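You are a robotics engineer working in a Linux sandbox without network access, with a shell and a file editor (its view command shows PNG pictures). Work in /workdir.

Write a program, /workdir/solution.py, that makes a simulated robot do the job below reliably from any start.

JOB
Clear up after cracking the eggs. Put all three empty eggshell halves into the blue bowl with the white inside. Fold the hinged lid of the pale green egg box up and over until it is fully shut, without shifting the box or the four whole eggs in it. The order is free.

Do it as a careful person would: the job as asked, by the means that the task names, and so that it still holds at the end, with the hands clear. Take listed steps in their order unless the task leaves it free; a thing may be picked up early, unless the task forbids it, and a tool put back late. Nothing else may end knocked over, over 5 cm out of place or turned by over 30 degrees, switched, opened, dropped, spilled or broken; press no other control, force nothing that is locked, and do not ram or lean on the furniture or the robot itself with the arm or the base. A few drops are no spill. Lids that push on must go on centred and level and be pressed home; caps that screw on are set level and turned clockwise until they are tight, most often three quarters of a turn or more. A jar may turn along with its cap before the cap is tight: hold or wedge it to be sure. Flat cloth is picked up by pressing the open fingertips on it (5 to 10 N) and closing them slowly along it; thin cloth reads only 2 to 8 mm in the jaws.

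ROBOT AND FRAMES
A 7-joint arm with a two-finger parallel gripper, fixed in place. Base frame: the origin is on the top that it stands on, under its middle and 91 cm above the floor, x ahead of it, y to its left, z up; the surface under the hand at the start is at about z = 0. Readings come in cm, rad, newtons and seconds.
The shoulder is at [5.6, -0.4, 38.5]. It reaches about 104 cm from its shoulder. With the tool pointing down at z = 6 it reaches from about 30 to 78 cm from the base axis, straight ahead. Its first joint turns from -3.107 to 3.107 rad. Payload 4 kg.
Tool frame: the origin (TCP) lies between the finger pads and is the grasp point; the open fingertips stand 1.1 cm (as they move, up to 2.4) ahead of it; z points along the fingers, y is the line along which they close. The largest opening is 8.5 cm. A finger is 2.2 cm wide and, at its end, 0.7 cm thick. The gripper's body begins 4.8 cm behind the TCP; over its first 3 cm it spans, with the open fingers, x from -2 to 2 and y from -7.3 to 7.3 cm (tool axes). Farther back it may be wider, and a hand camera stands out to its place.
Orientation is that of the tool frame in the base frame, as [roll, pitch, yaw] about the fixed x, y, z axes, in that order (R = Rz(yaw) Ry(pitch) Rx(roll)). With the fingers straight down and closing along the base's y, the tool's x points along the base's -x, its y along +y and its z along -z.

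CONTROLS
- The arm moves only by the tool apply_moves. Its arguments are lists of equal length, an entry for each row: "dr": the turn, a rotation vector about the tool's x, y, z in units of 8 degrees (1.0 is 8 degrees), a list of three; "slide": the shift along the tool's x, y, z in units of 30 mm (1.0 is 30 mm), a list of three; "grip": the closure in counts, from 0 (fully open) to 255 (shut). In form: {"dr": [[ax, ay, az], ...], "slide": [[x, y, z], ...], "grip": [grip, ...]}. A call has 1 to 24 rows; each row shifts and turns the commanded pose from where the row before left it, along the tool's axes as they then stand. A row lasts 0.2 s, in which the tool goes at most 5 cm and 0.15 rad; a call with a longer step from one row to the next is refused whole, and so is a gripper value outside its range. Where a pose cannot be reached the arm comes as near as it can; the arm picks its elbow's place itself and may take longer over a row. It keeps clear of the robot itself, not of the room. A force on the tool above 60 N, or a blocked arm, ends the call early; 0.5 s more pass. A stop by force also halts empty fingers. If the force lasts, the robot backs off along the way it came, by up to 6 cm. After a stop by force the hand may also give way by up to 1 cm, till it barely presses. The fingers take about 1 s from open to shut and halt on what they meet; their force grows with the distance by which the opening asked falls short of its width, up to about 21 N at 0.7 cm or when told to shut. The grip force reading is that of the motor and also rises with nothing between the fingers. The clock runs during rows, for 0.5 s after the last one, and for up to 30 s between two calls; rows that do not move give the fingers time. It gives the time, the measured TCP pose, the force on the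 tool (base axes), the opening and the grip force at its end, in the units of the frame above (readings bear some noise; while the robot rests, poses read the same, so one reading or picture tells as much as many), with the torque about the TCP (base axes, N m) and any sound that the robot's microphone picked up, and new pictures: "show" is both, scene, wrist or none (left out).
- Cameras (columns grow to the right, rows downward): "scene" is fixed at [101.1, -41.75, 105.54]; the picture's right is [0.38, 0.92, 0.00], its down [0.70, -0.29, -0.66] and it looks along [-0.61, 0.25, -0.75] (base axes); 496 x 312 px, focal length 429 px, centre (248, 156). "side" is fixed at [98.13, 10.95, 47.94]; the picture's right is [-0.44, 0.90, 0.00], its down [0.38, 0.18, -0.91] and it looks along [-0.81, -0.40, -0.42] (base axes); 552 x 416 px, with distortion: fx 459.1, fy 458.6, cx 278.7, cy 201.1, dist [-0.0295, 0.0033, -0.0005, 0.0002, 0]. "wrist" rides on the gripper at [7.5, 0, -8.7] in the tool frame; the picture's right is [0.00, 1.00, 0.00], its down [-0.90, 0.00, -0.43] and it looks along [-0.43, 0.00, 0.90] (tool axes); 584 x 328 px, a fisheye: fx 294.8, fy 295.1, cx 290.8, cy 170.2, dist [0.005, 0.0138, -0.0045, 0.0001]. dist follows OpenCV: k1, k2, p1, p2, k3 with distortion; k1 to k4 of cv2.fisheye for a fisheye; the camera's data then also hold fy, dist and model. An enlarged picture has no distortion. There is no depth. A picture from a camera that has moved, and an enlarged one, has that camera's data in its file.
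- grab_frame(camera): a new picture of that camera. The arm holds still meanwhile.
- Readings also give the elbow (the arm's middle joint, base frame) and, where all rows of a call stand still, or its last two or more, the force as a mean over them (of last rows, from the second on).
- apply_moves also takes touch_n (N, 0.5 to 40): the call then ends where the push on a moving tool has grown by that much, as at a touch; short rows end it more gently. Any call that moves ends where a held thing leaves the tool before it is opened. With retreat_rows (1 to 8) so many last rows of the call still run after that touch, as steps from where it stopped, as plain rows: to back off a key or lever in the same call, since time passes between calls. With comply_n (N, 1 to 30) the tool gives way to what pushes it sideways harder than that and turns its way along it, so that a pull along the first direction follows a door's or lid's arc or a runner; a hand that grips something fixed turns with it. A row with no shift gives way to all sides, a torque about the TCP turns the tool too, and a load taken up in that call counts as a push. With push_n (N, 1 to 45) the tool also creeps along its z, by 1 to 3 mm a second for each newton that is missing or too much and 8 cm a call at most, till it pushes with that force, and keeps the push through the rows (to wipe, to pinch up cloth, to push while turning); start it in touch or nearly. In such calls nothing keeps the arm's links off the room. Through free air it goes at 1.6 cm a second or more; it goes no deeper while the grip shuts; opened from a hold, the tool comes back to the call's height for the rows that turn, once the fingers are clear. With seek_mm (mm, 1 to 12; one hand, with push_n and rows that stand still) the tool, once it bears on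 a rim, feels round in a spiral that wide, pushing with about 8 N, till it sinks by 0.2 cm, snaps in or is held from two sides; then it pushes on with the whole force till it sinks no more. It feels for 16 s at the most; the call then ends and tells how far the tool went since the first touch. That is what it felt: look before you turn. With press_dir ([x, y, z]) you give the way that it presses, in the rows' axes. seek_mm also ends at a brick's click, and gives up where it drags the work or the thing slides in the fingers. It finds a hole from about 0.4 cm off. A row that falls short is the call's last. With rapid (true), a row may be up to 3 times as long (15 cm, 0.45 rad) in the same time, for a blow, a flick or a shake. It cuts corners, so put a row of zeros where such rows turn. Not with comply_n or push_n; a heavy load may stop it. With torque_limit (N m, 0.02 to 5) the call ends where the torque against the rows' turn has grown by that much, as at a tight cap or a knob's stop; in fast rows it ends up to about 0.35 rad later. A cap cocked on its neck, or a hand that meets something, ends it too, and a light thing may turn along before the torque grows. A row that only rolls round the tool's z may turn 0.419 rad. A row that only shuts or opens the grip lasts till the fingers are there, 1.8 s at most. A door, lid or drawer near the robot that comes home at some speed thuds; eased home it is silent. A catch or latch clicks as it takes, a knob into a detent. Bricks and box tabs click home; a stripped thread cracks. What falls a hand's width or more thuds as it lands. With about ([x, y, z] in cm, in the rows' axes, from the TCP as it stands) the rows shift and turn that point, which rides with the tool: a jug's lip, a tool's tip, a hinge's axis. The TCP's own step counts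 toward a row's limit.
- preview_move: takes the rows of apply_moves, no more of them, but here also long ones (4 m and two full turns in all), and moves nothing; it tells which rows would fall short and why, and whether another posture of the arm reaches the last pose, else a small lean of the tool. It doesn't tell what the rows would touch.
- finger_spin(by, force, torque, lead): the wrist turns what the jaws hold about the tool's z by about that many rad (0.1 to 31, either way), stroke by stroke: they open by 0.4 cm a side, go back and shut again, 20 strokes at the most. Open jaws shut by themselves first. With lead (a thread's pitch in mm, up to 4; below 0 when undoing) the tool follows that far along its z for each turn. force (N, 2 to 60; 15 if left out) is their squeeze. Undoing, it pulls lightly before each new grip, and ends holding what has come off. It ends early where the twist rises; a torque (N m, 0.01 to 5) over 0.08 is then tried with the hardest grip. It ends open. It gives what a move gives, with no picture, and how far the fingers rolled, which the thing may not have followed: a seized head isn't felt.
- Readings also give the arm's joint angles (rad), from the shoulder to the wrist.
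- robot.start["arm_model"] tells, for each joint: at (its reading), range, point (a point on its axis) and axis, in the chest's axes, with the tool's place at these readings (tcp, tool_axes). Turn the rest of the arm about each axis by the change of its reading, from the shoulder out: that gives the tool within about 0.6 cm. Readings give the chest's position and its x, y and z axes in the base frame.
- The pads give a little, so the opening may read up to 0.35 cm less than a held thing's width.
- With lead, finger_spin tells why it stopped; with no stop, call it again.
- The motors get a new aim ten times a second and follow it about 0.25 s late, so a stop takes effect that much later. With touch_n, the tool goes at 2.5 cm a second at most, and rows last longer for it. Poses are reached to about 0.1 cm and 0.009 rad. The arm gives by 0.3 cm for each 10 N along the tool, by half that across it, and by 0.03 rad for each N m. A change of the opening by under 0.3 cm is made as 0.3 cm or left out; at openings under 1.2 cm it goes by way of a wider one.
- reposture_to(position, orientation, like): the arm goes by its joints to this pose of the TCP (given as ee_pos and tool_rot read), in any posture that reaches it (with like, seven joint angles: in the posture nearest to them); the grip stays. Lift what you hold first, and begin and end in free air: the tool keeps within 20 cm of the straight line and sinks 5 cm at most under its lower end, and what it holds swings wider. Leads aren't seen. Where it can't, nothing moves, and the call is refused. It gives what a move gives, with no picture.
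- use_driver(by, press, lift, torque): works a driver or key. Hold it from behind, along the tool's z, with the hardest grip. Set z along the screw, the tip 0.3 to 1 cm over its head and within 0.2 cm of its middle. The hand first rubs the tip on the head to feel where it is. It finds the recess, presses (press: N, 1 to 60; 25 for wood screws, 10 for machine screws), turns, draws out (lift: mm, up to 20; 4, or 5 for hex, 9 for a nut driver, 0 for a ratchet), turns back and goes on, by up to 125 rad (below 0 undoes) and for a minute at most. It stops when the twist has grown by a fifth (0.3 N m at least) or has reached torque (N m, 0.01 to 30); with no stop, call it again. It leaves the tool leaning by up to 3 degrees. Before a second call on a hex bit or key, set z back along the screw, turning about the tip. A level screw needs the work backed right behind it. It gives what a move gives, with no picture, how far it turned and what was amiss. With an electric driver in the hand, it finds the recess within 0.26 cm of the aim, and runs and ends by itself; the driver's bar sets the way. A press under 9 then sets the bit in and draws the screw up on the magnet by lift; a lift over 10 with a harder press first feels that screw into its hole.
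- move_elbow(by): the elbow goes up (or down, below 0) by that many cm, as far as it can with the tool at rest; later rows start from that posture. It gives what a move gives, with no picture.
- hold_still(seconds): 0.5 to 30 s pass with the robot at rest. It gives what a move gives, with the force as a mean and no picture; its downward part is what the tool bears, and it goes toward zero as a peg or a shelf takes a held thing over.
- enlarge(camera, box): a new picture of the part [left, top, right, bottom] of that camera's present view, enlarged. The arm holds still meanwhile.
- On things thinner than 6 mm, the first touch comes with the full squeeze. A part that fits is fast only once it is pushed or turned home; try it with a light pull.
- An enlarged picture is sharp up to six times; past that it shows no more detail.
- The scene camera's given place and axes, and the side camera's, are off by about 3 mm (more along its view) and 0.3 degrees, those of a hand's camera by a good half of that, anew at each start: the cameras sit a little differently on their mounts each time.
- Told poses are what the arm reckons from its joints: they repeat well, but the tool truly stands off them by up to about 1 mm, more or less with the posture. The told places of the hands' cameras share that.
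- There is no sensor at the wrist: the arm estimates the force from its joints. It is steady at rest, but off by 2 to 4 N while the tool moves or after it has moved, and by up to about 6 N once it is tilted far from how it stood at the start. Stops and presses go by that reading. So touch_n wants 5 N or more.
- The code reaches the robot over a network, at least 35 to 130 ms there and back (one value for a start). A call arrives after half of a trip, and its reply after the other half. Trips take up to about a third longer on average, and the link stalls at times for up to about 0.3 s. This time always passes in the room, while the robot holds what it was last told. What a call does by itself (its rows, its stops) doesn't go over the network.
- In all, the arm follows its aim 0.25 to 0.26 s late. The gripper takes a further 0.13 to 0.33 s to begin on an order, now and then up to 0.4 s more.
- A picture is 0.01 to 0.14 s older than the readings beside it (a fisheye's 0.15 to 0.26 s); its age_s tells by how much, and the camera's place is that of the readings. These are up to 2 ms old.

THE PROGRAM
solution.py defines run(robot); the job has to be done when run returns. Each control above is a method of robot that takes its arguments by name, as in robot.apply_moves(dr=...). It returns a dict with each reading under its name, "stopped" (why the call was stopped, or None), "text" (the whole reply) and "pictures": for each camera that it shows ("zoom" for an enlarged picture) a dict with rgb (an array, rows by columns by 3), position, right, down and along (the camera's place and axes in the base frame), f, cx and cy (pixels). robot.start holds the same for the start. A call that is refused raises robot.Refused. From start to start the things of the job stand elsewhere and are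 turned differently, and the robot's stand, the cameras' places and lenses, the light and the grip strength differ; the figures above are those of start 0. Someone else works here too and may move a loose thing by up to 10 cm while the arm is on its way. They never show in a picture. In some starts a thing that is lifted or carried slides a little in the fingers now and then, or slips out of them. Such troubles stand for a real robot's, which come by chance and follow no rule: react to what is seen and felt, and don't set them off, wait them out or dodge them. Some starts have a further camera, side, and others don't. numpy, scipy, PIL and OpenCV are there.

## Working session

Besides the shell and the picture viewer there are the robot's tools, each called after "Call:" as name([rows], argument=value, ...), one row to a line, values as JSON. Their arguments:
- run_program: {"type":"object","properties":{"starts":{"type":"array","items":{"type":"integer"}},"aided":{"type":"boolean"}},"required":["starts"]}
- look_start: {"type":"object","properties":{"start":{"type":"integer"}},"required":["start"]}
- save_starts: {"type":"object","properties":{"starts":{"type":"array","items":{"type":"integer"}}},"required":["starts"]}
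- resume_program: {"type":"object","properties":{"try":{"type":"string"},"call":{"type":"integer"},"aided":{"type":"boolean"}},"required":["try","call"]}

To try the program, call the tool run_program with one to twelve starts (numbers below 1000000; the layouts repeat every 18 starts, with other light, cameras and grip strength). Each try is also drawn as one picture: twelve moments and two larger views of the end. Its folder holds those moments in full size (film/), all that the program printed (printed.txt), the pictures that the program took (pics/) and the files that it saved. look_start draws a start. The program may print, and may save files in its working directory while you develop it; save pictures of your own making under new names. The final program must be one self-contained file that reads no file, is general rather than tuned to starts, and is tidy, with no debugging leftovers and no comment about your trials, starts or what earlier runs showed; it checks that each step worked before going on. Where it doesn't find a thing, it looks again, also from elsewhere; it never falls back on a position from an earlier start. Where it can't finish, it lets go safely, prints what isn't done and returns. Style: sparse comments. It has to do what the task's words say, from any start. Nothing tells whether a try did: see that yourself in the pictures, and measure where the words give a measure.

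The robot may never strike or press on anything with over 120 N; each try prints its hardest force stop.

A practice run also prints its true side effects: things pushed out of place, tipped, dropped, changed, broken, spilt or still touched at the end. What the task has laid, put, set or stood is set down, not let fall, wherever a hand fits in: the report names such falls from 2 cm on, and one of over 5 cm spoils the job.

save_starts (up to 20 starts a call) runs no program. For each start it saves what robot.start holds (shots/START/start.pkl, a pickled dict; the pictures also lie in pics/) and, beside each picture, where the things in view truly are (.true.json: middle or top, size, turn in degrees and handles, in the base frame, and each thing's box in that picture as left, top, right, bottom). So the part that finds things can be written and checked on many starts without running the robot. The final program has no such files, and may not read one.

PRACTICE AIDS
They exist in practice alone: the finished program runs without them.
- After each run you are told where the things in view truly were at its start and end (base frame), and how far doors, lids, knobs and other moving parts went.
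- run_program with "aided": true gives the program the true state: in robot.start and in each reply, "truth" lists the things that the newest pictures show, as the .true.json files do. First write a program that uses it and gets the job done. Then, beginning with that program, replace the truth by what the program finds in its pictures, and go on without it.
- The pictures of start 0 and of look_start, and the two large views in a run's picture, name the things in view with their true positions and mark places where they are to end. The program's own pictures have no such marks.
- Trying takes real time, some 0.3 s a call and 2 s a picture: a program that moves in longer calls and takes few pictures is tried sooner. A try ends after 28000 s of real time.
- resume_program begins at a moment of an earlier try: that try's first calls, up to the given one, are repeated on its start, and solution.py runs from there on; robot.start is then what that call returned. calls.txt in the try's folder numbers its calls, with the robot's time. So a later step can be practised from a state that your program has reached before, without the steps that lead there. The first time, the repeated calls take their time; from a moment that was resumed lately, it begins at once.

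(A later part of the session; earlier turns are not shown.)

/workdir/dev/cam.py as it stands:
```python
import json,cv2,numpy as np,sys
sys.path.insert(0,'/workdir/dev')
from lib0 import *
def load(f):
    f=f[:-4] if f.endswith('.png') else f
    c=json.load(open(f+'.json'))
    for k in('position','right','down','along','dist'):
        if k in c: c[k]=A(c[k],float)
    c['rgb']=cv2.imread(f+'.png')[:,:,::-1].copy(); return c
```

```bash
cd /workdir; cat dev/s2_plan.py
```

```text
# ---- Planning. A pose is the place of the grasp point and the tool's axes as columns.

SHOULDER, UPPER_ARM, FOREARM, HAND = np.array([6.0, 0.0, 38.5]), 42.08, 31.43, 30.95
CAMERA = np.array([7.5, 0.0, -8.7])
SAFE_Z, HOVER = 21.0, 9.0
GRASP_OPENING, RELEASE_OPENING = 6.2, 4.8

Pose = namedtuple("Pose", "place axes")
Scene = namedtuple("Scene", "counter box bowl loose binned")


def attitude(azimuth, spin=0.0, lean=0.0, sway=0.0):
    """Fingers down and the camera outward, then spun; lean swings the fingertips outward, sway to the left."""
    return Rotation.from_euler("ZYX", [azimuth, -lean, sway], degrees=True).as_matrix() @ \
        Rotation.from_euler("ZX", [spin, 180], degrees=True).as_matrix()


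def bearing(point):
    return np.degrees(np.arctan2(point[1] - SHOULDER[1], point[0] - SHOULDER[0]))


def drawn_back(pose, distance):
    return Pose(pose.place - distance * pose.axes[:, 2], pose.axes)


def above(pose):
    """Where the way down to a pose begins."""
    x, y, z = drawn_back(pose, HOVER).place
    return Pose(np.array([x, y, max(z, SAFE_Z)]), pose.axes)


def way_down(pose):
    return [above(pose)] + [drawn_back(pose, distance) for distance in (HOVER, 6.0, 3.5, 1.5, 0.0)]


def lookout(azimuth, radius=38.0):
    """A pose high over everything, with the camera looking down."""
    axes = attitude(azimuth, lean=18)
    return Pose(SHOULDER * [1, 1, 0] + radius * heading(azimuth) + 49 * UP - axes @ CAMERA, axes)


def posture(pose):
    """Joint angles for a pose with the elbow upright, or None if it is out of reach."""
    wrist = drawn_back(pose, HAND).place - SHOULDER
    reach, q1 = np.linalg.norm(wrist), np.arctan2(wrist[1], wrist[0])
    if not (24.8 < reach < 71 and abs(q1) < 2.9):
        return None
    q2 = np.arccos(wrist[2] / reach) - np.arccos((UPPER_ARM ** 2 + reach ** 2 - FOREARM ** 2) / (2 * UPPER_ARM * reach))
    q4 = np.arccos((reach ** 2 - UPPER_ARM ** 2 - FOREARM ** 2) / (2 * UPPER_ARM * FOREARM))
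    hand, wrists = Rotation.from_euler("ZY", [q1, q2 + q4]).as_matrix().T @ pose.axes * [-1, -1, 1], []
    for sign in (1, -1):
        q5 = -np.arctan2(sign * hand[1, 2], sign * hand[0, 2])
        rest = Rotation.from_euler("z", q5).as_matrix() @ hand
        q6, q7 = np.arctan2(rest[0, 2], rest[2, 2]), -np.arctan2(rest[1, 0], rest[1, 1])
        if abs(q5) < 2.5 and abs(q6) < 1.9 and abs(q7) < 2.7:
            wrists.append((abs(q5), [q1, q2, 0.0, q4, q5, q6, q7]))
    return min(wrists)[1] if wrists else None


def fingertip(opening):
    return np.interp(opening, [0, 4, 5.8, 8.5], [2.4, 2.2, 1.9, 1.1])


def hand_balls(opening):
    """The hand as balls in the tool's frame: rows of x, y, z and radius, the pads first."""
    h, tip = opening / 2, fingertip(opening)
    knuckle = (0.6, h + 2.4, tip - 4.9)
    mirrored = [((0.7, h + 0.35, tip - 0.4), (0.7, h + 0.35, tip - 0.4), 0.45),
                ((0.5, h + 0.6, tip - 1.1), (0.5, h + 0.6, tip - 3.8), 0.65),
                ((0.6, h + 0.9, tip - 4.2), knuckle, 0.85),
                (knuckle, (0.6, 5.7 + 0.3 * min(2, h), -6.4 - 0.55 * h), 0.85),
                ((1.1, h + 0.5, tip - 4.3), (1.1, 1.2, -8), 0.85),
                ((0, 0, -6.8), (0, 2.4, -8.6), 2.0)]
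    rods = [(np.multiply(a, (x, y, 1)), np.multiply(b, (x, y, 1)), r) for a, b, r in mirrored for x in (1, -1) for y in (1, -1)]
    rods += [((0, 0, -12.5), (0, 0, -24), 3.9), ((0, 0, -26), (0, 0, -31), 5.0), ((8.1, 0, -10), (4, 0, -12), 2.1),
             ((-4.4, 0, -9.6), (-4.4, 0, -11), 1.8), ((6, -3.4, -15.4), (6, 3.4, -15.4), 1.5)]
    return np.array([[*p, r] for a, b, r in rods for p in np.linspace(a, b, 1 + round(np.linalg.norm(np.subtract(a, b)) / r))])


def outside(excess):
    """Distance from a block, given how far a point lies beyond each pair of its faces."""
    excess = np.stack(excess, -1)
    return np.linalg.norm(np.maximum(excess, 0), axis=-1) + np.minimum(excess.max(-1), 0)


def from_base(points):
    x, y, z = np.moveaxis(points, -1, 0)
    return np.min([outside([abs(x - 1.9) - 9.4, abs(y - 4) - 17, abs(z - 8.25) - 1.75]), outside([np.hypot(x, y) - 11, z - 4]),
                   outside([apart(points, SHOULDER) - 5, z - 45]), apart(points, (-4.5, 17.5)) - 2.7], 0)


def from_bowl(points, bowl):
    section = np.stack([apart(points, bowl), points[..., 2]], -1)[..., None, :] - BOWL_WALL[:-1]
    run = np.diff(BOWL_WALL, axis=0)
    along = np.clip((section * run).sum(-1) / (run * run).sum(-1), 0, 1)
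    return np.linalg.norm(section - along[..., None] * run, axis=-1).min(-1) - 0.15


def from_tray(points, box):
    u, v, n = np.moveaxis(to_box(box, points), -1, 0)
    return outside([abs(u - BOX_DEPTH / 2) - BOX_DEPTH / 2, abs(v) - BOX_HALF, n - 2.4])


def from_lid(points, box):
    u, v, n = np.moveaxis(to_box(box, points, box.lid), -1, 0)
    taper = LID_TAPER * np.clip(n / LID_H, 0, 1)
    return outside([abs(u - BOX_DEPTH / 2) - BOX_DEPTH / 2 + taper, abs(v) - BOX_HALF + taper, abs(n - LID_H / 2) - LID_H / 2])


class Room:
    """How near the hand comes to the things that are known, and how far it reaches over ground that is not bare."""

    def __init__(self, scene, shells, box):
        self.shells, self.bowl, self.box = shells, scene.bowl, box
        points = scene.counter.points
        known = (scene.counter.bare > 0) | (from_base(points + 8 * UP) < 0) | (from_base(points) < 0)
        for shell in scene.loose:
            known |= apart(points, shell) < 3.5
        if scene.bowl is not None:
            known |= apart(points, scene.bowl) < BOWL_R + 0.5
        if scene.box is not None:
            known |= np.minimum(from_tray(points, scene.box), from_lid(points + 6 * UP, scene.box)) < 1.5
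        inward, outward = (cv2.distanceTransform(np.uint8(mask), cv2.DIST_L2, 5) for mask in (known, ~known))
        self.free, self.corner = (inward - outward) * Counter.STEP, points[0, 0, :2]

    def judge(self, poses, balls):
        """The least clearance over the poses, and a cost for going near anything unknown."""
        points, radii = np.array([pose.place + balls[:, :3] @ pose.axes.T for pose in poses]), balls[:, 3]
        distances = [from_base(points)]
        distances += [np.linalg.norm(points - (shell - 0.7 * UP), axis=-1) - SHELL_R - 0.1 for shell in self.shells]
        if self.bowl is not None:
            distances.append(from_bowl(points, self.bowl))
        if self.box is not None:
            distances += [from_tray(points, self.box), from_lid(points, self.box)]
        cells = np.clip((points[..., :2] - self.corner) / Counter.STEP, 0, len(self.free) - 1).astype(int)
        intrusion, low = np.clip(radii + 1 - self.free[cells[..., 1], cells[..., 0]], 0, 4), points[..., 2] - radii
        return (np.min(distances, 0) - radii).min(), (intrusion * (low < 3.5)).max() + 0.4 * (intrusion * (low < 19)).max()


def best_pose(room, options, opening, least, plenty):
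    """Of poses with a cost each, the one that is best to go down to; None if none has the least clearance."""
    balls, best, best_cost = hand_balls(opening), None, np.inf
    for pose, cost in sorted(options, key=lambda option: option[1]):
        if cost >= best_cost:
            break
        way = way_down(pose)
        if all(posture(step) for step in way):
            clearance, risk = room.judge(way, balls)
            cost += risk + 4 * max(0, plenty - clearance) ** 1.5
            if clearance > least and cost < best_cost:
                best, best_cost = pose, cost
    return best


def grasp_pose(shell, axes):
    return Pose(shell - 0.5 * UP - 0.9 * axes[:, 2], axes)


def awkwardness(axes, spin, lean, sway):
    slope = np.degrees(np.arcsin(axes[2, 1]))
    return (spin / 150) ** 2 + (lean / 22) ** 2 + (sway / 10) ** 2 + (slope / 9) ** 2


def plan_grasp(scene, shell):
    options = []
    for angles in product(range(-135, 136, 15), range(-36, 31, 6), range(-24, 25, 8)):
        axes = attitude(bearing(shell), *angles)
        if abs(axes[2, 1]) < 0.25:
            options.append((grasp_pose(shell, axes), awkwardness(axes, *angles)))
    room = Room(scene, [other for other in scene.loose if apart(other, shell) > 1], scene.box)
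    return best_pose(room, options, GRASP_OPENING, -0.2, 1.5)


def plan_set_down(scene):
    """A pose that lays the shell on the bowl's floor beside the others and leaves room for the rest."""
    angles = np.arange(-180, 180, 15)
    spots = scene.bowl * [1, 1, 0] + 2.35 * heading(bearing(scene.bowl) + angles) + (BOWL_FLOOR + SHELL_R) * UP
    gaps = np.min([apart(spots, shell) for shell in scene.binned] + [np.full(len(spots), 4.0)], 0)
    options = []
    for angle, spot, gap in zip(angles, spots, gaps):
        next_gap = np.minimum(gaps, apart(spots, spot)).max() if len(scene.binned) < SHELLS - 1 else 4.0
        for (spin, overhang), lean in product(((angle % 360 - 180, 0), (angle, 3)), range(-24, 1, 4)):
            axes = attitude(bearing(scene.bowl), spin, lean)
            cost = 6 * (4 - gap) + 2 * (4 - next_gap) + overhang + awkwardness(axes, spin, lean, 0)
            options.append((Pose(spot - axes[:, 2], axes), cost))
    return best_pose(Room(scene, scene.binned, scene.box), options, RELEASE_OPENING, -3.0, 0.2)


def lid_path(box, side):
    """Poses of the shut fingers that go in under one end of the lid and follow it over."""
    axes, poses = attitude(box.yaw, -90 * side, sway=-46 * side), []
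    for angle in range(155, 0, -10):
        tip = (8.1, side * min(6.2, angle / 14), 5.4)
        poses.append(drawn_back(Pose(from_box(box, tip, angle), axes), fingertip(0)))
    return poses


def plan_lid(scene):
    """The end of the lid (1 left, -1 right) with more room for the hand, or None if both are blocked."""
    room, costs = Room(scene, scene.loose, None), {}
    for side in (1, -1):
        path = lid_path(scene.box, side)
        way = way_down(path[0]) + path
        clearance, risk = room.judge(way, hand_balls(0))
        if clearance > 0.2 and all(posture(step) for step in way):
            costs[side] = risk + max(0, 1.5 - clearance)
    return min(costs, key=costs.get, default=None)
```

```bash
cd /workdir; cat dev/s3_job.py; cat dev/s9_debug.py; cat dev/mk.sh; cat dev/ed.py; cat dev/rl.py
```

```text
# ---- Moving

class Stuck(Exception):
    """A move did not go as planned."""


class Arm:
    def __init__(self, robot):
        self.robot, self.grip = robot, 0
        self.note(robot.start)

    def note(self, reply):
        self.reply = reply
        self.pose = Pose(np.array(reply["ee_pos"], float), Rotation.from_euler("xyz", reply["tool_rot"]).as_matrix())
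        return reply["stopped"]

    def follow(self, poses, step=4.0, **options):
        """Goes through the poses on straight lines; returns why it was stopped, if it was."""
        (place, axes), turns, slides = self.pose, [], []
        for pose in poses:
            turn = Rotation.from_matrix(axes.T @ pose.axes).as_rotvec()
            rows = int(max(1, np.ceil(np.linalg.norm(pose.place - place) / step), np.ceil(np.linalg.norm(turn) / 0.13)))
            for _ in range(rows):
                turns.append((np.degrees(turn) / rows / 8).tolist())
                slides.append((axes.T @ (pose.place - place) / rows / 3).tolist())
                axes = axes @ Rotation.from_rotvec(turn / rows).as_matrix()
            place = pose.place
        for i in range(0, len(turns), 24):
            rows = dict(dr=turns[i:i + 24], slide=slides[i:i + 24], grip=[self.grip] * len(turns[i:i + 24]))
            if self.note(self.robot.apply_moves(**rows, **options)):
                break
        return self.reply["stopped"]

    def distance(self, pose):
        return np.linalg.norm(pose.place - self.pose.place)

    def go(self, *poses, **options):
        stopped = self.follow(poses, **options)
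        if stopped and "left the tool" in stopped:
            stopped = self.follow(poses[-1:], **options)
        if self.distance(poses[-1]) > 1.0:
            raise Stuck(stopped or "the arm fell short")

    def swing(self, pose):
        """Goes through free air, and ends with the elbow upright."""
        try:
            self.note(self.robot.reposture_to(position=pose.place.tolist(), like=posture(pose),
                                              orientation=Rotation.from_matrix(pose.axes).as_euler("xyz").tolist()))
        except self.robot.Refused:
            self.follow([pose])
        if self.distance(pose) > 1.0:
            raise Stuck(self.reply["stopped"] or "the arm fell short")

    def shifted(self, shift):
        return Pose(self.pose.place + shift, self.pose.axes)

    def feel(self, goal, near, force=6, step=0.4):
        """Goes toward a goal until it is near it or meets something twice at one place; returns the way left."""
        last = np.inf
        while self.follow([goal], step=step, touch_n=force) and near < self.distance(goal) < last - 0.4:
            last = self.distance(goal)
            self.follow([self.shifted(0.6 * (self.pose.place - goal.place) / last)])
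        return self.distance(goal)

    def set_opening(self, opening):
        self.grip = int(np.interp(opening, [0, 2.5, 4.0, 6.2, 8.5], [255, 180, 135, 70, 0]))
        self.note(self.robot.apply_moves(dr=[[0, 0, 0]], slide=[[0, 0, 0]], grip=[self.grip]))

    def holds(self):
        return self.reply["gripper_force"] > 5 and self.reply["gripper_width"] > 1.5

    def view(self, boxes):
        whole = self.robot.grab_frame(camera="wrist")["pictures"]["wrist"]
        parts = [[int(round(edge)) for edge in box] for box in boxes(whole)]
        return [whole] + [self.robot.enlarge(camera="wrist", box=part)["pictures"]["zoom"] for part in parts]

    def wide_view(self):
        def tiles(picture):
            height, width = picture["rgb"].shape[:2]
            side = 0.6 * height
            return [(x, y, x + side, y + side) for x, y in ((width / 2 - side, 0), (width / 2, 0), ((width - side) / 2, height - side))]
        return self.view(tiles)

    def close_view(self, point, radius):
        def around(picture):
            pixels = np.clip(project(picture, point + circle(radius)), 0, picture["rgb"].shape[1::-1])
            return [(*pixels.min(0), *pixels.max(0))] if np.ptp(pixels, axis=0).min() > 30 else []
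        return self.view(around)


# ---- The job

class Job:
    CENTRE, HALF = (24.0, -18.0), 46.0

    def __init__(self, robot):
        self.arm, self.box = Arm(robot), None

    def leave_start(self):
        """Draws the wrist in before rising, as there may be a shelf overhead."""
        place, axes = self.arm.pose
        azimuth, goal = bearing(place), lookout(bearing(place))
        spin = np.degrees(np.arctan2(axes[1, 0], axes[0, 0])) - azimuth
        self.arm.follow([Pose(place + min(4, goal.place[2] - place[2]) * UP, attitude(azimuth, spin, 28)),
                         Pose(goal.place + 3 * heading(azimuth), attitude(azimuth, spin, 18))])

    def rise(self):
        arm = self.arm
        if arm.pose.place[2] < SAFE_Z - 1:
            arm.go(drawn_back(arm.pose, 5), above(arm.pose))

    def approach(self, pose, opening):
        self.arm.swing(lookout(bearing(pose.place)))
        self.arm.set_opening(opening)
        self.arm.swing(above(pose))
        self.arm.go(drawn_back(pose, HOVER))

    def survey(self, azimuths=(-90, -62, -34, -6, 22), radius=38.0):
        arm, views = self.arm, []
        self.rise()
        arm.swing(lookout(bearing(arm.pose.place)))
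        arm.set_opening(8.5)
        for azimuth in sorted(azimuths, reverse=bool(bearing(arm.pose.place) > np.mean(azimuths))):
            arm.swing(lookout(azimuth, radius))
            views.append(arm.wide_view())
        return self.read_scene(views)

    def read_scene(self, views):
        area = (self.CENTRE, self.HALF)
        counter, flats = Counter(views, *area), [Flat(view, *area, 0.1, HINGE_Z) for view in views]
        box, fit = find_open_box(views, flats, *area)
        if fit > 0.55:
            self.box = box
        elif self.box is not None:
            box, fit = fit_box(views, self.box._replace(lid=0))
            gap, match = lid_gap(views, box)
            self.box = box._replace(lid=max(0, gap)) if match > 0.5 else self.box._replace(lid=90)
        bowl = find_bowl(views, *area, counter.tint)
        shells = [ring.middle for ring in find_shells(views, flats, np.arange(1.4, 6), *area, 24, counter.tint)]
        shells = [shell for shell in shells if from_base(shell) > 0 and (self.box is None or from_tray(shell, self.box) > 0)]
        binned = [shell for shell in shells if bowl is not None and apart(shell, bowl) < BOWL_R - 1][:SHELLS]
        loose = [shell for shell in shells if bowl is None or apart(shell, bowl) > BOWL_R - 1][:SHELLS - len(binned)]
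        return Scene(counter, self.box, bowl, loose, binned)

    def shut_lid(self, scene, side):
        arm, box = self.arm, scene.box
        self.approach(lid_path(box, side)[0], 0.2)
        if box.lid > 90:
            box, fit = fit_box([arm.close_view(from_box(box, (0, 0, 0)), 13)], box)
            if fit < 0.45:
                raise Stuck("the egg box is not where it was")
        path = lid_path(box, side)
        if arm.feel(path[0], 0.5) > 0.8:
            raise Stuck("no room under the lid")
        arm.go(*path[1:], step=0.7, touch_n=12)
        arm.feel(arm.shifted(-3.0 * UP), 1.6, step=0.2)
        arm.go(arm.shifted(5 * UP), arm.shifted(22 * UP))

    def pick(self, scene, shell, pose):
        arm = self.arm
        self.approach(pose, GRASP_OPENING)
        views = [arm.close_view(shell, 5)]
        rings = find_shells(views, [Flat(views[0], shell, 5, 0.1, shell[2])], [shell[2]], shell, 1.5, 1, scene.counter.tint)
        if not rings:
            raise Stuck("the shell is not where it was")
        pose = grasp_pose(rings[0].middle, pose.axes)
        arm.go(drawn_back(pose, 6.5))
        if arm.feel(pose, 0.3) > 1.2:
            raise Stuck("the fingers met something beside the shell")
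        if arm.reply["stopped"]:
            arm.follow([drawn_back(arm.pose, 0.4)])
        for opening in (3.4, 2.2):
            arm.set_opening(opening)
            if arm.holds():
                break
        self.rise()
        if not arm.holds():
            raise Stuck("the shell is not in the fingers")

    def set_down(self, scene):
        arm = self.arm
        pose = plan_set_down(scene)
        arm.swing(above(pose))
        bowl = find_bowl([arm.close_view(scene.bowl, 10)], scene.bowl, 12, scene.counter.tint)
        if bowl is not None:
            pose = Pose(pose.place + bowl - scene.bowl, pose.axes)
        arm.go(drawn_back(pose, HOVER), drawn_back(pose, 7))
        arm.feel(drawn_back(pose, -1), 1.5)
        arm.follow([drawn_back(arm.pose, 0.3)])
        arm.set_opening(RELEASE_OPENING)

    def work(self):
        self.leave_start()
        for _ in range(8):
            scene = self.survey()
            try:
                side = plan_lid(scene) if scene.box is not None and scene.box.lid > 3 else None
                if side:
                    self.shut_lid(scene, side)
                elif scene.loose:
                    shell = scene.loose[0]
                    self.pick(scene, shell, plan_grasp(scene, shell))
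                    self.set_down(scene)
                else:
                    break
            except Stuck as trouble:
                print("Trying again:", trouble)


def run(robot):
    Job(robot).work()


# DEV ONLY
import time as _time, json as _json
np.set_printoptions(precision=2, suppress=True, linewidth=220)
_log = open("log.txt", "w")
def _say(*a):
    print(*a, file=_log, flush=True)
def _short(x):
    if isinstance(x, Ring): return f"R{x.middle}{x.score:.2f}"
    if isinstance(x, Pose): return f"P{x.place}z{x.axes[:,2]}"
    if isinstance(x, Box): return f"B{np.array(x)}"
    if isinstance(x, Scene): return f"S box {_short(x.box)} bowl {x.bowl} loose {_short(x.loose)} binned {_short(x.binned)}"
    if isinstance(x, (list, tuple)): return "[" + " ".join(_short(y) for y in x) + "]"
    if isinstance(x, (float, np.floating)): return f"{x:.2f}"
    return str(x)
def _wrap(f, name):
    def g(*a, **k):
        r = f(*a, **k); _say("  =", name, _short(r)); return r
    return g
for _n in ("fit_box", "lid_gap", "find_bowl", "find_shells", "plan_grasp", "plan_set_down", "plan_lid"):
    globals()[_n] = _wrap(globals()[_n], _n)
Job.read_scene = _wrap(Job.read_scene, "SCENE")
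class _Robot:
    def __init__(s, r): s.r, s.start, s.Refused, s.n, s.known = r, r.start, r.Refused, 0, []
    def __getattr__(s, name):
        def g(**k):
            try: o = getattr(s.r, name)(**k)
            except s.Refused as e:
                _say("REFUSED", name, e); print("REFUSED", name, e); raise
            s.n += 1
            if name in ("grab_frame", "enlarge"):
                if name == "grab_frame": _say(s.n, "PIC")
                if "truth" in o and name == "grab_frame":
                    _say("  T", _json.dumps([{q: t[q] for q in ("name", "centre", "tilt", "yaw", "now", "pivot", "axis", "foot_top_z") if q in t} for t in o["truth"] if t["name"].startswith("egg ")]))
            else:
                extra = [l for l in o["text"].split("\n") if not l.startswith(("clock", "ee_pos", "tool_rot", "ft_", "gripper_", "joint a", "elbow", "chest", "joints allow", "mean force"))]
                _say(s.n, name[:5], len(k.get("dr", [])), k.get("touch_n", ""), "t", o["clock"], o["ee_pos"], "F", o["ft_force"], "w", o["gripper_width"], o["gripper_force"], "q", np.array(o["joint angles"]), "|", o["stopped"] or "", [e[:150] for e in extra if e] or "")
            now = [(t["name"], np.array(t["centre"]), t.get("tilt", t.get("now"))) for t in o.get("truth", []) if t["name"].startswith("egg ")]
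            for nm, c, tl in now:
                if not any(a == nm and np.abs(b - c).max() < 0.25 for a, b, _ in s.known): _say("    ~", nm, c, tl)
            s.known = now + [k for k in s.known if not any(k[0] == a and np.abs(k[1] - b).max() < 3 for a, b, _ in now)][:20]
            return o
        return g
_run = run
def run(robot):
    _run(_Robot(robot))
#!/bin/sh
cd /workdir; cat dev/s1_vision.py dev/s2_plan.py dev/s3_job.py > solution.py
[ "$1" = final ] || cat dev/s9_debug.py $1 >> solution.py
python3 -m pyflakes solution.py 2>/dev/null; python3 -m py_compile solution.py; wc -l solution.py
import re
class Ed:
    def __init__(s,name): s.p=f'/workdir/dev/{name}.py'; s.s=open(s.p).read()
    def top(s,start,new):
        i=s.s.index(start); j=s.s.find('\n\n\n',i); j=len(s.s) if j<0 else j
        s.s=s.s[:i]+new.strip('\n')+s.s[j:]; return s
    def meth(s,name,new):
        i=s.s.index(f'    def {name}('); m=re.search(r'\n\n    def |\n\n\n',s.s[i:]); j=i+m.start() if m else len(s.s)
        s.s=s.s[:i]+new.strip('\n')+s.s[j:]; return s
    def sub(s,a,b):
        assert s.s.count(a)==1,(s.s.count(a),a); s.s=s.s.replace(a,b); return s
    def save(s): open(s.p,'w').write(s.s.rstrip('\n')+'\n')
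"run loader: looks(run) -> list of (kind, views, truth); kind = SCENE or the finder that used a close view"
import sys,glob,json,re,os; sys.path.insert(0,'/workdir/dev')
from cam import load
import numpy as np
np.set_printoptions(precision=2,suppress=True,linewidth=200)
def prog(*extra):
    g={}; exec(''.join(open(f'/workdir/dev/{f}.py').read() for f in ('s1_vision','s2_plan','s3_job')+extra),g); return {k:v for k,v in g.items() if not k.startswith('__')}
def allviews(run):
    V=[]
    for f in sorted(glob.glob(f'/workdir/runs/{run}/pics/*.png'),key=lambda f:int(os.path.basename(f).split('_')[0])):
        if os.path.basename(f).startswith('000_'): continue
        if 'wrist' in f: V.append([f])
        elif 'zoom' in f: V[-1].append(f)
    return V
def looks(run):
    V=allviews(run); k=0; cur=[]; th=[]; out=[]
    for l in open(f'/workdir/runs/{run}/log.txt'):
        if l.strip().endswith('PIC'): cur.append(V[k]); k+=1
        elif l.startswith('  T '):
            for t in json.loads(l[4:]):
                if not any(o['name']==t['name'] and np.linalg.norm(np.subtract(o['centre'],t['centre']))<.5 for o in th): th.append(t)
        elif l.startswith('  = ') and cur:
            out.append(('SCENE' if len(cur[0])==4 else l.split()[1],cur,th)); cur=[]; th=[]
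    return out
def surveys(run): return [(v,t) for k,v,t in looks(run) if k=='SCENE']
def loadv(vs): return [[load(f) for f in v] for v in vs]
```

```bash
cd /workdir; for s in 3 16; do echo "=== $s"; grep -v '^  T ' runs/011_start$s/log.txt | grep -v PIC | cut -c1-260 | sed -e 's/ q \[[^]]*\]//' | grep -n -E '~|SCENE|plan_|find_bowl|\| [a-zA-Z]|heard' | cut -c1-240; done
```

```text
=== 3
2:    ~ egg shell [43.8 -4.4  3.7] 0
3:    ~ egg bowl [ 15.1 -23.3   3.4] 0
4:    ~ egg shell [17.6  3.5  1.3] 0
5:    ~ egg shell [16.1 -5.3  1.4] 0
6:    ~ egg box lid [ 39.8 -24.    4.1] 150.0
7:    ~ egg box [ 51.  -24.    1.7] 0
17:  = find_bowl [ 14.94 -23.25   6.7 ]
19:  = SCENE S box B[ 45.72 -23.95   0.2  150.  ] bowl [ 14.94 -23.25   6.7 ] loose [[43.8  -4.3   5.55] [16.09 -5.2   3.09] [17.5   3.51  2.9 ]] binned []
20:  = plan_lid 1
28:    ~ egg box lid [ 44.2 -24.    9.2] 80.0
29:37 apply 21 12 t 64.0 [53.14, -21.63, 11.26] F [-0.8, 1.4, 2.1] w 0.11 0.1 |  ['heard: click']
30:    ~ egg box lid [ 51.  -24.    5.9] -0.0
31:38 apply 15 6 t 67.1 [53.21, -21.56, 9.43] F [1.3, 1.0, 2.6] w 0.11 0.1 | stopped in row 12: the force on the tool changed by as much as was asked; the commanded pose now lies on the row's line, as far along as the
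44:  = find_bowl [ 14.94 -23.23   6.7 ]
46:  = SCENE S box B[ 45.78 -23.72  -0.73   0.  ] bowl [ 14.94 -23.23   6.7 ] loose [[16.09 -5.19  3.09] [43.81 -4.3   5.59] [17.52  3.5   2.9 ]] binned []
47:  = plan_grasp P[16.42 -5.35  3.41]z[-0.36  0.19 -0.91]
57:    ~ egg shell [19.4 -6.9 19. ] 2
58:  = plan_set_down P[ 14.12 -21.1    3.8 ]z[-0.03  0.07 -1.  ]
60:    ~ egg shell [ 14.3 -21.8  18.9] 20
61:  = find_bowl [ 15.07 -23.23   6.7 ]
63:    ~ egg shell [ 14.4 -21.7   8.6] 20
64:81 apply 20 6 t 124.6 [14.26, -21.07, 4.44] F [-0.9, 1.0, 0.4] w 4.0 19.9 | stopped in row 18: the force on the tool changed by as much as was asked; the commanded pose now lies on the row's line, as far along as t
65:    ~ egg shell [ 14.3 -21.3   2.3] 23
67:    ~ egg shell [ 14.2 -21.3   3. ] 23
68:83 apply 6 6 t 126.7 [14.25, -21.06, 4.37] F [0.5, 1.3, 0.6] w 4.0 20.4 | stopped in row 4: the force on the tool changed by as much as was asked; the commanded pose now lies on the row's line, as far along as the 
69:    ~ egg shell [ 14.3 -21.3   2.3] 25
71:    ~ egg shell [ 14.3 -21.3   2.6] 25
73:    ~ egg shell [ 14.4 -21.7   2.3] 8
86:  = find_bowl [ 14.94 -23.21   6.7 ]
88:  = SCENE S box B[ 45.78 -23.77   0.13   0.  ] bowl [ 14.94 -23.21   6.7 ] loose [[43.81 -4.27  5.65] [17.51  3.54  2.9 ]] binned [[ 14.23 -21.39   3.8 ]]
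89:  = plan_grasp P[43.81 -4.27  6.05]z[-0. -0. -1.]
99:    ~ egg shell [43.8 -4.3 18.7] 0
100:  = plan_set_down P[ 17.09 -24.17   3.8 ]z[ 0.  0. -1.]
102:    ~ egg shell [ 17.3 -24.1  18.7] 0
103:  = find_bowl [ 15.13 -23.34   6.7 ]
105:    ~ egg shell [ 17.4 -24.3   8.4] 0
106:128 apply 20 6 t 181.3 [17.23, -24.39, 4.69] F [1.7, 1.3, 2.0] w 3.92 20.2 | stopped in row 17: the force on the tool changed by as much as was asked; the commanded pose now lies on the row's line, as far along as 
107:    ~ egg shell [ 17.4 -24.4   2.3] 0
109:    ~ egg shell [ 17.4 -24.4   2.9] 0
110:130 apply 7 6 t 183.3 [17.24, -24.46, 4.75] F [1.2, 2.7, 0.7] w 3.92 19.3 | stopped in row 4: the force on the tool changed by as much as was asked; the commanded pose now lies on the row's line, as far along as th
111:    ~ egg shell [ 17.5 -24.5   2.4] 1
113:    ~ egg shell [ 17.5 -24.4   2.7] 1
115:    ~ egg shell [ 17.3 -24.3   2.3] 0
128:  = find_bowl [ 14.98 -23.19   6.7 ]
130:  = SCENE S box B[ 45.78 -23.77  -0.07   0.  ] bowl [ 14.98 -23.19   6.7 ] loose [[17.54  3.54  2.9 ]] binned [[ 14.24 -21.36   3.76] [ 17.31 -24.35   4.15]]
131:  = plan_grasp P[17.92  3.53  3.21]z[-0.43  0.01 -0.9 ]
141:    ~ egg shell [21.3  3.4 19.1] 0
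142:  = plan_set_down P[ 13.5  -25.02   3.8 ]z[ 0. -0. -1.]
144:    ~ egg shell [ 13.6 -24.9  18.9] 25
145:  = find_bowl [ 15.15 -23.26   6.7 ]
147:    ~ egg shell [ 13.8 -24.9   8.7] 25
148:175 apply 20 6 t 241.3 [13.7, -25.16, 5.99] F [1.0, 1.4, 1.4] w 4.0 20.1 | stopped in row 14: the force on the tool changed by as much as was asked; the commanded pose now lies on the row's line, as far along as th
149:    ~ egg shell [ 13.8 -25.    3.9] 25
151:    ~ egg shell [ 13.9 -25.    4.5] 25
152:177 apply 10 6 t 244.2 [13.76, -25.07, 4.29] F [0.9, 1.2, 1.5] w 4.0 20.7 | stopped in row 8: the force on the tool changed by as much as was asked; the commanded pose now lies on the row's line, as far along as th
153:    ~ egg shell [ 13.9 -24.9   2.2] 27
155:    ~ egg shell [ 13.9 -24.9   2.6] 27
157:    ~ egg shell [ 13.8 -25.2   2.2] 32
170:  = find_bowl [ 14.98 -23.25   6.7 ]
172:  = SCENE S box B[ 45.78 -23.74  -0.07   0.  ] bowl [ 14.98 -23.25   6.7 ] loose [] binned [[ 14.24 -21.4    3.8 ] [ 17.59 -24.15   4.21] [ 13.37 -25.44   2.54]]
=== 16
2:    ~ egg shell [51.3 -7.7  3.7] 0
3:    ~ egg bowl [ 27.2 -24.4   3.4] 0
4:    ~ egg shell [ 36.9 -10.9   1.3] 0
5:    ~ egg shell [23.9 -2.9  1.4] 0
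6:    ~ egg box lid [ 39.9 -24.    4.1] 150.0
12:    ~ egg box [ 51.  -24.    1.7] 0
17:  = find_bowl [ 27.21 -24.24   6.7 ]
19:  = SCENE S box B[ 45.7  -23.88  -0.33 150.  ] bowl [ 27.21 -24.24   6.7 ] loose [[24.1  -2.76  3.09] [51.2  -7.51  5.5 ] [ 36.8  -10.74   2.75]] binned []
20:  = plan_lid 1
28:    ~ egg box lid [ 44.4 -24.    9.2] 78.4
29:37 apply 21 12 t 56.4 [53.23, -21.73, 11.29] F [-0.8, 2.9, 1.7] w 0.27 0.1 |  ['heard: click']
30:    ~ egg box lid [ 51.  -24.    5.9] -0.0
31:38 apply 15 6 t 59.5 [53.29, -21.74, 9.45] F [-0.7, 2.2, 2.7] w 0.0 17.2 | stopped in row 13: the force on the tool changed by as much as was asked; the commanded pose now lies on the row's line, as far along as th
44:  = find_bowl [ 27.13 -24.32   6.7 ]
46:  = SCENE S box B[ 45.5  -23.91  -0.47   0.  ] bowl [ 27.13 -24.32   6.7 ] loose [[51.24 -7.6   5.34] [24.08 -2.78  3.09] [ 36.77 -10.78   2.74]] binned []
47:  = plan_grasp P[51.24 -7.6   5.74]z[-0. -0. -1.]
57:    ~ egg shell [51.3 -7.7 19. ] 0
58:  = plan_set_down P[ 27.29 -21.98   3.8 ]z[-0.  0. -1.]
60:    ~ egg shell [ 27.3 -22.   18.9] 0
61:  = find_bowl [ 27.24 -24.34   6.7 ]
63:    ~ egg shell [ 27.4 -21.9   9. ] 1
64:81 apply 21 6 t 118.8 [27.45, -21.99, 4.34] F [-0.1, 0.0, -0.2] w 3.93 15.3 | stopped in row 19: the force on the tool changed by as much as was asked; the commanded pose now lies on the row's line, as far along as
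65:    ~ egg shell [ 27.4 -22.    2.3] 1
67:    ~ egg shell [ 27.4 -21.9   2.8] 1
68:83 apply 6 6 t 121.6 [27.43, -21.97, 4.33] F [1.9, -0.4, -2.0] w 3.93 15.5 | stopped in row 4: the force on the tool changed by as much as was asked; the commanded pose now lies on the row's line, as far along as t
69:    ~ egg shell [ 27.4 -21.9   2.3] 1
71:    ~ egg shell [ 27.4 -21.9   2.6] 1
73:    ~ egg shell [ 27.3 -22.1   2.3] 0
86:  = find_bowl [ 27.19 -24.36   6.7 ]
88:  = SCENE S box B[ 45.5  -23.91  -0.47  90.  ] bowl [ 27.19 -24.36   6.7 ] loose [[24.07 -2.76  3.11] [ 36.8  -10.79   3.09]] binned [[ 27.41 -22.04   3.84]]
89:  = plan_lid 1
97:121 apply 15 6 t 182.6 [53.16, -21.77, 9.45] F [-0.9, 0.9, 4.4] w 0.2 0.1 | stopped in row 11: the force on the tool changed by as much as was asked; the commanded pose now lies on the row's line, as far along as t
110:  = find_bowl [ 27.17 -24.38   6.7 ]
112:  = SCENE S box B[ 45.65 -23.82  -0.73   0.  ] bowl [ 27.17 -24.38   6.7 ] loose [[24.05 -2.81  3.09] [ 36.71 -10.8    2.65]] binned [[ 27.36 -22.05   3.98]]
113:  = plan_grasp P[24.32 -2.86  3.44]z[-0.31  0.05 -0.95]
123:    ~ egg shell [26.6 -3.2 19.1] 0
124:  = plan_set_down P[ 25.06 -25.41   3.8 ]z[ 0. -0. -1.]
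126:    ~ egg shell [ 25.1 -25.4  18.9] 18
127:  = find_bowl [ 27.14 -24.36   6.7 ]
129:    ~ egg shell [ 25.  -25.4   8.7] 18
130:164 apply 20 6 t 241.6 [25.03, -25.41, 4.39] F [2.2, -1.4, 0.4] w 4.0 15.9 | stopped in row 18: the force on the tool changed by as much as was asked; the commanded pose now lies on the row's line, as far along as 
131:    ~ egg shell [ 25.  -25.4   2.3] 18
133:    ~ egg shell [ 25.  -25.4   2.9] 18
134:166 apply 6 6 t 243.7 [25.05, -25.42, 4.36] F [1.3, 2.1, -0.7] w 4.0 15.8 | stopped in row 4: the force on the tool changed by as much as was asked; the commanded pose now lies on the row's line, as far along as th
135:    ~ egg shell [ 25.  -25.4   2.3] 18
137:    ~ egg shell [ 25.  -25.4   2.6] 18
139:    ~ egg shell [ 25.3 -25.3   2.3] 8
152:  = find_bowl [ 27.17 -24.28   6.7 ]
154:  = SCENE S box B[ 45.7  -23.77  -0.53   2.  ] bowl [ 27.17 -24.28   6.7 ] loose [[ 36.81 -10.75   2.96]] binned [[ 27.47 -21.94   3.96] [ 25.23 -25.41   3.98]]
155:  = plan_grasp P[ 36.81 -10.75   3.36]z[-0. -0. -1.]
165:    ~ egg shell [ 36.8 -10.8  18.9] 2
166:  = plan_set_down P[ 29.4  -25.04   3.8 ]z[ 0.  0. -1.]
168:    ~ egg shell [ 29.6 -25.   18.9] 7
169:  = find_bowl [ 27.3  -24.45   6.7 ]
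171:    ~ egg shell [ 29.7 -25.1   8.8] 7
172:211 apply 21 6 t 300.9 [29.51, -25.13, 4.17] F [0.8, -0.3, -0.7] w 3.88 13.7 | stopped in row 19: the force on the tool changed by as much as was asked; the commanded pose now lies on the row's line, as far along a
173:    ~ egg shell [ 29.7 -25.    2.3] 9
175:    ~ egg shell [ 29.8 -25.    2.6] 9
177:    ~ egg shell [ 29.8 -24.8   2.2] 6
190:  = find_bowl [ 27.17 -24.38   6.7 ]
192:  = SCENE S box B[ 45.62 -23.82  -0.8    2.3 ] bowl [ 27.17 -24.38   6.7 ] loose [] binned [[ 27.5  -21.58   4.21] [ 29.81 -24.89   3.27] [ 25.5 -25.1   4. ]]
```

```bash
cd /workdir; for s in 7; do echo "=== $s"; grep -v '^  T ' runs/011_start$s/log.txt | grep -v PIC | cut -c1-260 | sed -e 's/ q \[[^]]*\]//' | grep -n -E '~|SCENE|plan_|find_|\| [a-zA-Z]|heard' | cut -c1-300; done; ls runs/011_start7
```

```text
=== 7
2:    ~ egg shell [ 34.1 -44.9   3.7] 0
3:    ~ egg bowl [  0.  -33.4   3.4] 0
4:    ~ egg shell [  5.3 -22.7   1.3] 0
5:    ~ egg shell [ 18.1 -25.9   1.4] 0
6:    ~ egg box lid [ 11.2 -45.2   4.1] 150.0
10:    ~ egg box [ 19.1 -53.    1.7] 0
17:  = find_bowl [  0.04 -33.36   6.7 ]
18:  = find_shells [R[ 17.98 -25.9    2.59]0.76 R[ 17.31 -51.22   3.3 ]0.75 R[ 34.12 -45.05   4.69]0.71 R[ 20.84 -54.66   3.54]0.70 R[ 13.64 -54.67   3.26]0.64 R[ 17.31 -58.31   3.19]0.59 R[  5.17 -22.58   2.21]0.57 R[55.95 -5.91  6.1 ]0.43 R[57.98 -9.18  0.2 ]0.
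19:  = SCENE S box B[ 15.24 -49.12 -45.2  150.  ] bowl [  0.04 -33.36   6.7 ] loose [[ 17.98 -25.9    2.59] [ 34.12 -45.05   4.69] [  5.17 -22.58   2.21]] binned []
20:  = plan_lid 1
28:    ~ egg box lid [ 14.3 -48.3   9.2] 79.7
29:37 apply 21 12 t 57.1 [22.06, -52.96, 11.19] F [-2.1, 2.5, 0.3] w 0.24 0.0 |  ['heard: click']
30:    ~ egg box lid [ 19.1 -53.1   5.9] -0.0
31:38 apply 15 6 t 60.1 [22.03, -52.99, 9.52] F [-3.2, 1.0, -0.7] w 0.03 0.6 | stopped in row 12: the force on the tool changed by as much as was asked; the commanded pose now lies on the row's line, as far along as t
44:  = find_bowl [  0.06 -33.28   6.7 ]
45:  = find_shells [R[ 18.02 -25.9    2.5 ]0.72 R[ 34.13 -45.13   4.61]0.72 R[  5.2  -22.52   2.04]0.59 R[57.98 -9.15  0.36]0.45 R[55.75 -6.43  6.76]0.43]
46:  = SCENE S box B[ 15.47 -49.16 -45.27   0.  ] bowl [  0.06 -33.28   6.7 ] loose [[ 18.02 -25.9    2.5 ] [ 34.13 -45.13   4.61] [  5.2  -22.52   2.04]] binned []
47:  = plan_grasp P[ 18.02 -25.9    2.9 ]z[-0. -0. -1.]
52:  = find_shells [R[ 18.   -25.85   2.5 ]0.79]
57:    ~ egg shell [ 18.1 -25.8  19.5] 2
58:  = plan_set_down P[  0.47 -30.96   3.8 ]z[-0.  0. -1.]
60:    ~ egg shell [  0.5 -31.1  19.5] 2
61:  = find_bowl [ -0.01 -33.28   6.7 ]
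63:    ~ egg shell [  0.6 -31.    9.3] 2
64:81 apply 20 6 t 115.6 [0.32, -30.95, 3.97] F [-1.7, 0.6, 1.1] w 3.92 20.6 | stopped in row 19: the force on the tool changed by as much as was asked; the commanded pose now lies on the row's line, as far along as t
65:    ~ egg shell [  0.4 -31.    2.5] 2
67:    ~ egg shell [  0.5 -31.    2.8] 2
69:    ~ egg shell [  0.4 -31.    2.2] 1
82:  = find_bowl [  0.11 -33.22   6.7 ]
83:  = find_shells [R[ 34.12 -44.94   4.9 ]0.72 R[  5.29 -22.56   2.34]0.58 R[55.88 -5.18  6.74]0.46 R[57.66 -8.86  0.5 ]0.41 R[58.32 -2.76  1.36]0.39 R[25.41 -3.09  4.29]0.39]
84:  = SCENE S box B[ 15.52 -49.   -46.13   0.8 ] bowl [  0.11 -33.22   6.7 ] loose [[ 34.12 -44.94   4.9 ] [  5.29 -22.56   2.34] [55.88 -5.18  6.74]] binned []
85:  = plan_grasp P[ 34.16 -45.02   5.3 ]z[-0.06  0.09 -0.99]
90:  = find_shells [R[ 34.   -44.92   4.9 ]0.81]
95:    ~ egg shell [ 34.5 -45.6  19.5] 0
96:  = plan_set_down P[  2.32 -32.42   3.8 ]z[-0.  0. -1.]
98:    ~ egg shell [  2.3 -32.4  19.4] 6
99:  = find_bowl [ -0.1  -33.13   6.7 ]
101:    ~ egg shell [  2.1 -32.4   9.2] 6
102:126 apply 20 6 t 167.7 [2.15, -32.48, 5.89] F [-1.5, 0.2, -1.7] w 3.92 20.2 | stopped in row 14: the force on the tool changed by as much as was asked; the commanded pose now lies on the row's line, as far along as
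103:    ~ egg shell [ -0.3 -31.    2.2] 55
104:    ~ egg shell [  2.1 -32.5   4.3] 6
106:    ~ egg shell [  2.1 -32.5   4.9] 6
107:128 apply 10 6 t 170.5 [2.13, -32.42, 4.56] F [-1.4, 0.4, -1.2] w 3.92 21.3 | stopped in row 7: the force on the tool changed by as much as was asked; the commanded pose now lies on the row's line, as far along as 
108:    ~ egg shell [ -0.7 -30.8   2.2] 55
109:    ~ egg shell [  2.1 -32.5   3. ] 6
111:    ~ egg shell [  2.1 -32.4   3.6] 6
112:130 apply 6 6 t 172.5 [2.2, -32.43, 4.5] F [-0.3, 0.5, -0.1] w 3.92 20.7 | stopped in row 4: the force on the tool changed by as much as was asked; the commanded pose now lies on the row's line, as far along as the
113:    ~ egg shell [ -1.  -30.9   2.2] 55
114:    ~ egg shell [  2.2 -32.5   2.9] 6
116:    ~ egg shell [  2.  -32.5   3.2] 6
118:    ~ egg shell [  2.3 -32.4   2.4] 6
131:  = find_bowl [  0.   -33.24   6.7 ]
132:  = find_shells [R[  5.3  -22.6    2.34]0.61 R[  2.45 -32.36   3.16]0.46 R[57.88 -9.2   0.4 ]0.41 R[55.77 -6.44  6.6 ]0.40 R[25.34 -3.02  4.19]0.38]
133:  = SCENE S box B[ 15.49 -49.08 -45.6    0.  ] bowl [  0.   -33.24   6.7 ] loose [[  5.3  -22.6    2.34] [57.88 -9.2   0.4 ]] binned [[  2.45 -32.36   3.16]]
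134:  = plan_grasp P[  5.3  -22.69   2.73]z[ 0.    0.1  -0.99]
139:  = find_shells [R[  5.34 -22.48   2.34]0.79]
144:    ~ egg shell [  5.3 -23.6  19.6] 0
145:  = plan_set_down P[ -1.79 -31.72   3.8 ]z[-0. -0. -1.]
147:    ~ egg shell [ -1.5 -31.8  19.6] 6
148:  = find_bowl [ -0.09 -33.26   6.7 ]
150:    ~ egg shell [ -1.6 -31.8   9.3] 7
151:175 apply 20 6 t 229.2 [-1.91, -31.82, 7.13] F [-0.6, 1.0, -0.7] w 3.97 20.0 | stopped in row 11: the force on the tool changed by as much as was asked; the commanded pose now lies on the row's line, as far along a
152:    ~ egg shell [ -1.6 -31.9   5.7] 7
154:    ~ egg shell [ -1.6 -31.9   6.3] 7
155:177 apply 13 6 t 231.2 [-1.91, -31.8, 7.09] F [-0.9, 1.8, 0.7] w 3.97 19.5 | stopped in row 3: the force on the tool changed by as much as was asked; the commanded pose now lies on the row's line, as far along as t
156:    ~ egg shell [ -1.6 -31.9   5.7] 9
158:    ~ egg shell [ -1.6 -31.9   6. ] 9
160:    ~ egg shell [ -2.3 -31.8   4.9] 45
162:    ~ egg shell [ -1.1 -34.2   2.3] 55
174:  = find_bowl [ -0.17 -33.28   6.7 ]
175:  = find_shells [R[55.84 -5.22  6.95]0.44 R[  2.28 -32.32   2.9 ]0.43]
176:  = SCENE S box B[ 15.57 -49.03 -45.33   0.6 ] bowl [ -0.17 -33.28   6.7 ] loose [[55.84 -5.22  6.95]] binned [[  2.28 -32.32   2.9 ]]
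177:  = plan_grasp P[55.84 -5.22  7.35]z[-0. -0. -1.]
182:  = find_shells [R[54.6  -5.7   6.95]0.58]
184:215 apply 17 6 t 268.1 [54.56, -5.75, 10.32] F [-1.7, 0.5, 0.8] w 6.24 0.8 | stopped in row 11: the force on the tool changed by as much as was asked; the commanded pose now lies on the row's line, as far along as 
186:217 apply 10 6 t 270.2 [54.56, -5.75, 10.32] F [-1.4, 0.1, 2.2] w 6.24 0.2 | stopped in row 4: the force on the tool changed by as much as was asked; the commanded pose now lies on the row's line, as far along as t
199:  = find_bowl [ -0.13 -33.34   6.7 ]
200:  = find_shells [R[  2.48 -32.39   3.5 ]0.47 R[55.88 -5.9   6.55]0.47 R[57.98 -9.2   0.36]0.39]
201:  = SCENE S box B[ 15.57 -49.03 -45.33  90.  ] bowl [ -0.13 -33.34   6.7 ] loose [[55.88 -5.9   6.55] [57.98 -9.2   0.36]] binned [[  2.48 -32.39   3.5 ]]
202:  = plan_lid 1
210:253 apply 15 6 t 323.7 [22.49, -52.93, 9.52] F [-3.9, 1.4, 2.9] w 0.19 0.3 | stopped in row 12: the force on the tool changed by as much as was asked; the commanded pose now lies on the row's line, as far along as 
223:  = find_bowl [ -0.06 -33.24   6.7 ]
224:  = find_shells [R[  2.42 -32.38   3.15]0.49 R[57.83 -9.1   0.34]0.46 R[25.12 -3.54  3.3 ]0.40]
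225:  = SCENE S box B[ 15.42 -49.18 -45.07   0.  ] bowl [ -0.06 -33.24   6.7 ] loose [[57.83 -9.1   0.34] [25.12 -3.54  3.3 ]] binned [[  2.42 -32.38   3.15]]
226:  = plan_grasp P[57.64 -9.07  0.72]z[ 0.2  -0.04 -0.98]
calls.txt
film
film.png
log.txt
pics
printed.txt
solution.py
```

```bash
cd /workdir; for s in 3 16 7; do echo "== $s"; cat runs/011_start$s/printed.txt | cut -c1-600; grep '^  T ' runs/011_start$s/log.txt | tail -5 | python3 -c "
import sys,json
for l in sys.stdin:
    print([(t['name'],t['centre'],t.get('tilt')) for t in json.loads(l[4:]) if t['name'] in('egg shell','egg bowl')])"; done; ls runs/011_start3/film
```

```text
== 3
[('egg shell', [14.2, -21.5, 2.2], 0), ('egg bowl', [15.1, -23.3, 3.4], 0), ('egg shell', [13.8, -25.2, 2.2], 32), ('egg shell', [17.6, -24.0, 2.3], 0)]
[('egg shell', [14.2, -21.5, 2.2], 0), ('egg bowl', [15.1, -23.3, 3.4], 0), ('egg shell', [13.8, -25.2, 2.2], 32), ('egg shell', [17.6, -24.0, 2.3], 0)]
[('egg shell', [14.2, -21.5, 2.2], 0), ('egg bowl', [15.1, -23.3, 3.4], 0), ('egg shell', [13.8, -25.2, 2.2], 32), ('egg shell', [17.6, -24.0, 2.3], 0)]
[('egg shell', [14.2, -21.5, 2.2], 0), ('egg bowl', [15.1, -23.3, 3.4], 0), ('egg shell', [13.8, -25.2, 2.2], 32)]
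[('egg shell', [14.2, -21.5, 2.2], 0), ('egg bowl', [15.1, -23.3, 3.4], 0), ('egg shell', [13.8, -25.2, 2.2], 32)]
== 16
[('egg shell', [25.4, -25.2, 2.2], 0), ('egg bowl', [27.2, -24.4, 3.4], 0), ('egg shell', [29.8, -24.8, 2.2], 6), ('egg shell', [27.4, -21.9, 2.4], 8)]
[('egg shell', [25.4, -25.2, 2.2], 0), ('egg bowl', [27.2, -24.4, 3.4], 0), ('egg shell', [29.8, -24.8, 2.2], 6), ('egg shell', [27.4, -21.9, 2.4], 8)]
[('egg shell', [25.4, -25.2, 2.2], 0), ('egg bowl', [27.2, -24.4, 3.4], 0), ('egg shell', [29.8, -24.8, 2.2], 6), ('egg shell', [27.4, -21.9, 2.4], 8)]
[('egg shell', [25.4, -25.2, 2.2], 0), ('egg bowl', [27.2, -24.4, 3.4], 0), ('egg shell', [29.8, -24.8, 2.2], 6), ('egg shell', [27.4, -21.9, 2.4], 8)]
[('egg shell', [25.4, -25.2, 2.2], 0), ('egg bowl', [27.2, -24.4, 3.4], 0), ('egg shell', [29.8, -24.8, 2.2], 6)]
== 7
Trying again: the fingers met something beside the shell
Trying again: the arm fell short
Traceback (most recent call last):
  File "solution.py", line 745, in run
    _run(_Robot(robot))
    ~~~~^^^^^^^^^^^^^^^
  File "solution.py", line 698, in run
    Job(robot).work()
    ~~~~~~~~~~~~~~~^^
  File "solution.py", line 682, in work
    scene = self.survey()
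  File "solution.py", line 607, in survey
    self.rise()
    ~~~~~~~~~^^
  File "solution.py", line 597, in rise
    arm.go(drawn_back(arm.pose, 5), above(arm.pose))
    ~~~~~~^^^^^^^^^^^^^^^^^^^^^^^^^^^^^^^^^^^^^^^^^^
  File "solution.py", line 529, in go
    raise Stuck(stopped or "the arm fell short")
<run_path>.Stuck: the arm fell short
[('egg shell', [2.3, -32.4, 2.4], 5), ('egg bowl', [-0.1, -33.3, 3.4], 0), ('egg shell', [-1.1, -34.2, 2.3], 55), ('egg shell', [-1.0, -30.9, 2.2], 56)]
[('egg shell', [2.3, -32.4, 2.4], 5), ('egg bowl', [-0.1, -33.3, 3.4], 0), ('egg shell', [-1.1, -34.2, 2.3], 55), ('egg shell', [-1.0, -30.9, 2.2], 56)]
[('egg shell', [2.3, -32.4, 2.4], 5), ('egg bowl', [-0.1, -33.3, 3.4], 0), ('egg shell', [-1.1, -34.2, 2.3], 55), ('egg shell', [-1.0, -30.9, 2.2], 56)]
[('egg shell', [2.3, -32.4, 2.4], 5), ('egg bowl', [-0.1, -33.3, 3.4], 0), ('egg shell', [-1.1, -34.2, 2.3], 55), ('egg shell', [-1.0, -30.9, 2.2], 56)]
[('egg shell', [2.3, -32.4, 2.4], 5), ('egg bowl', [-0.1, -33.3, 3.4], 0), ('egg shell', [-1.1, -34.2, 2.3], 55), ('egg shell', [-1.0, -30.9, 2.2], 56)]
00_0s.png
01_23s.png
02_45s.png
03_64s.png
04_82s.png
05_102s.png
06_120s.png
07_135s.png
08_164s.png
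09_196s.png
10_219s.png
11_267s.png
```

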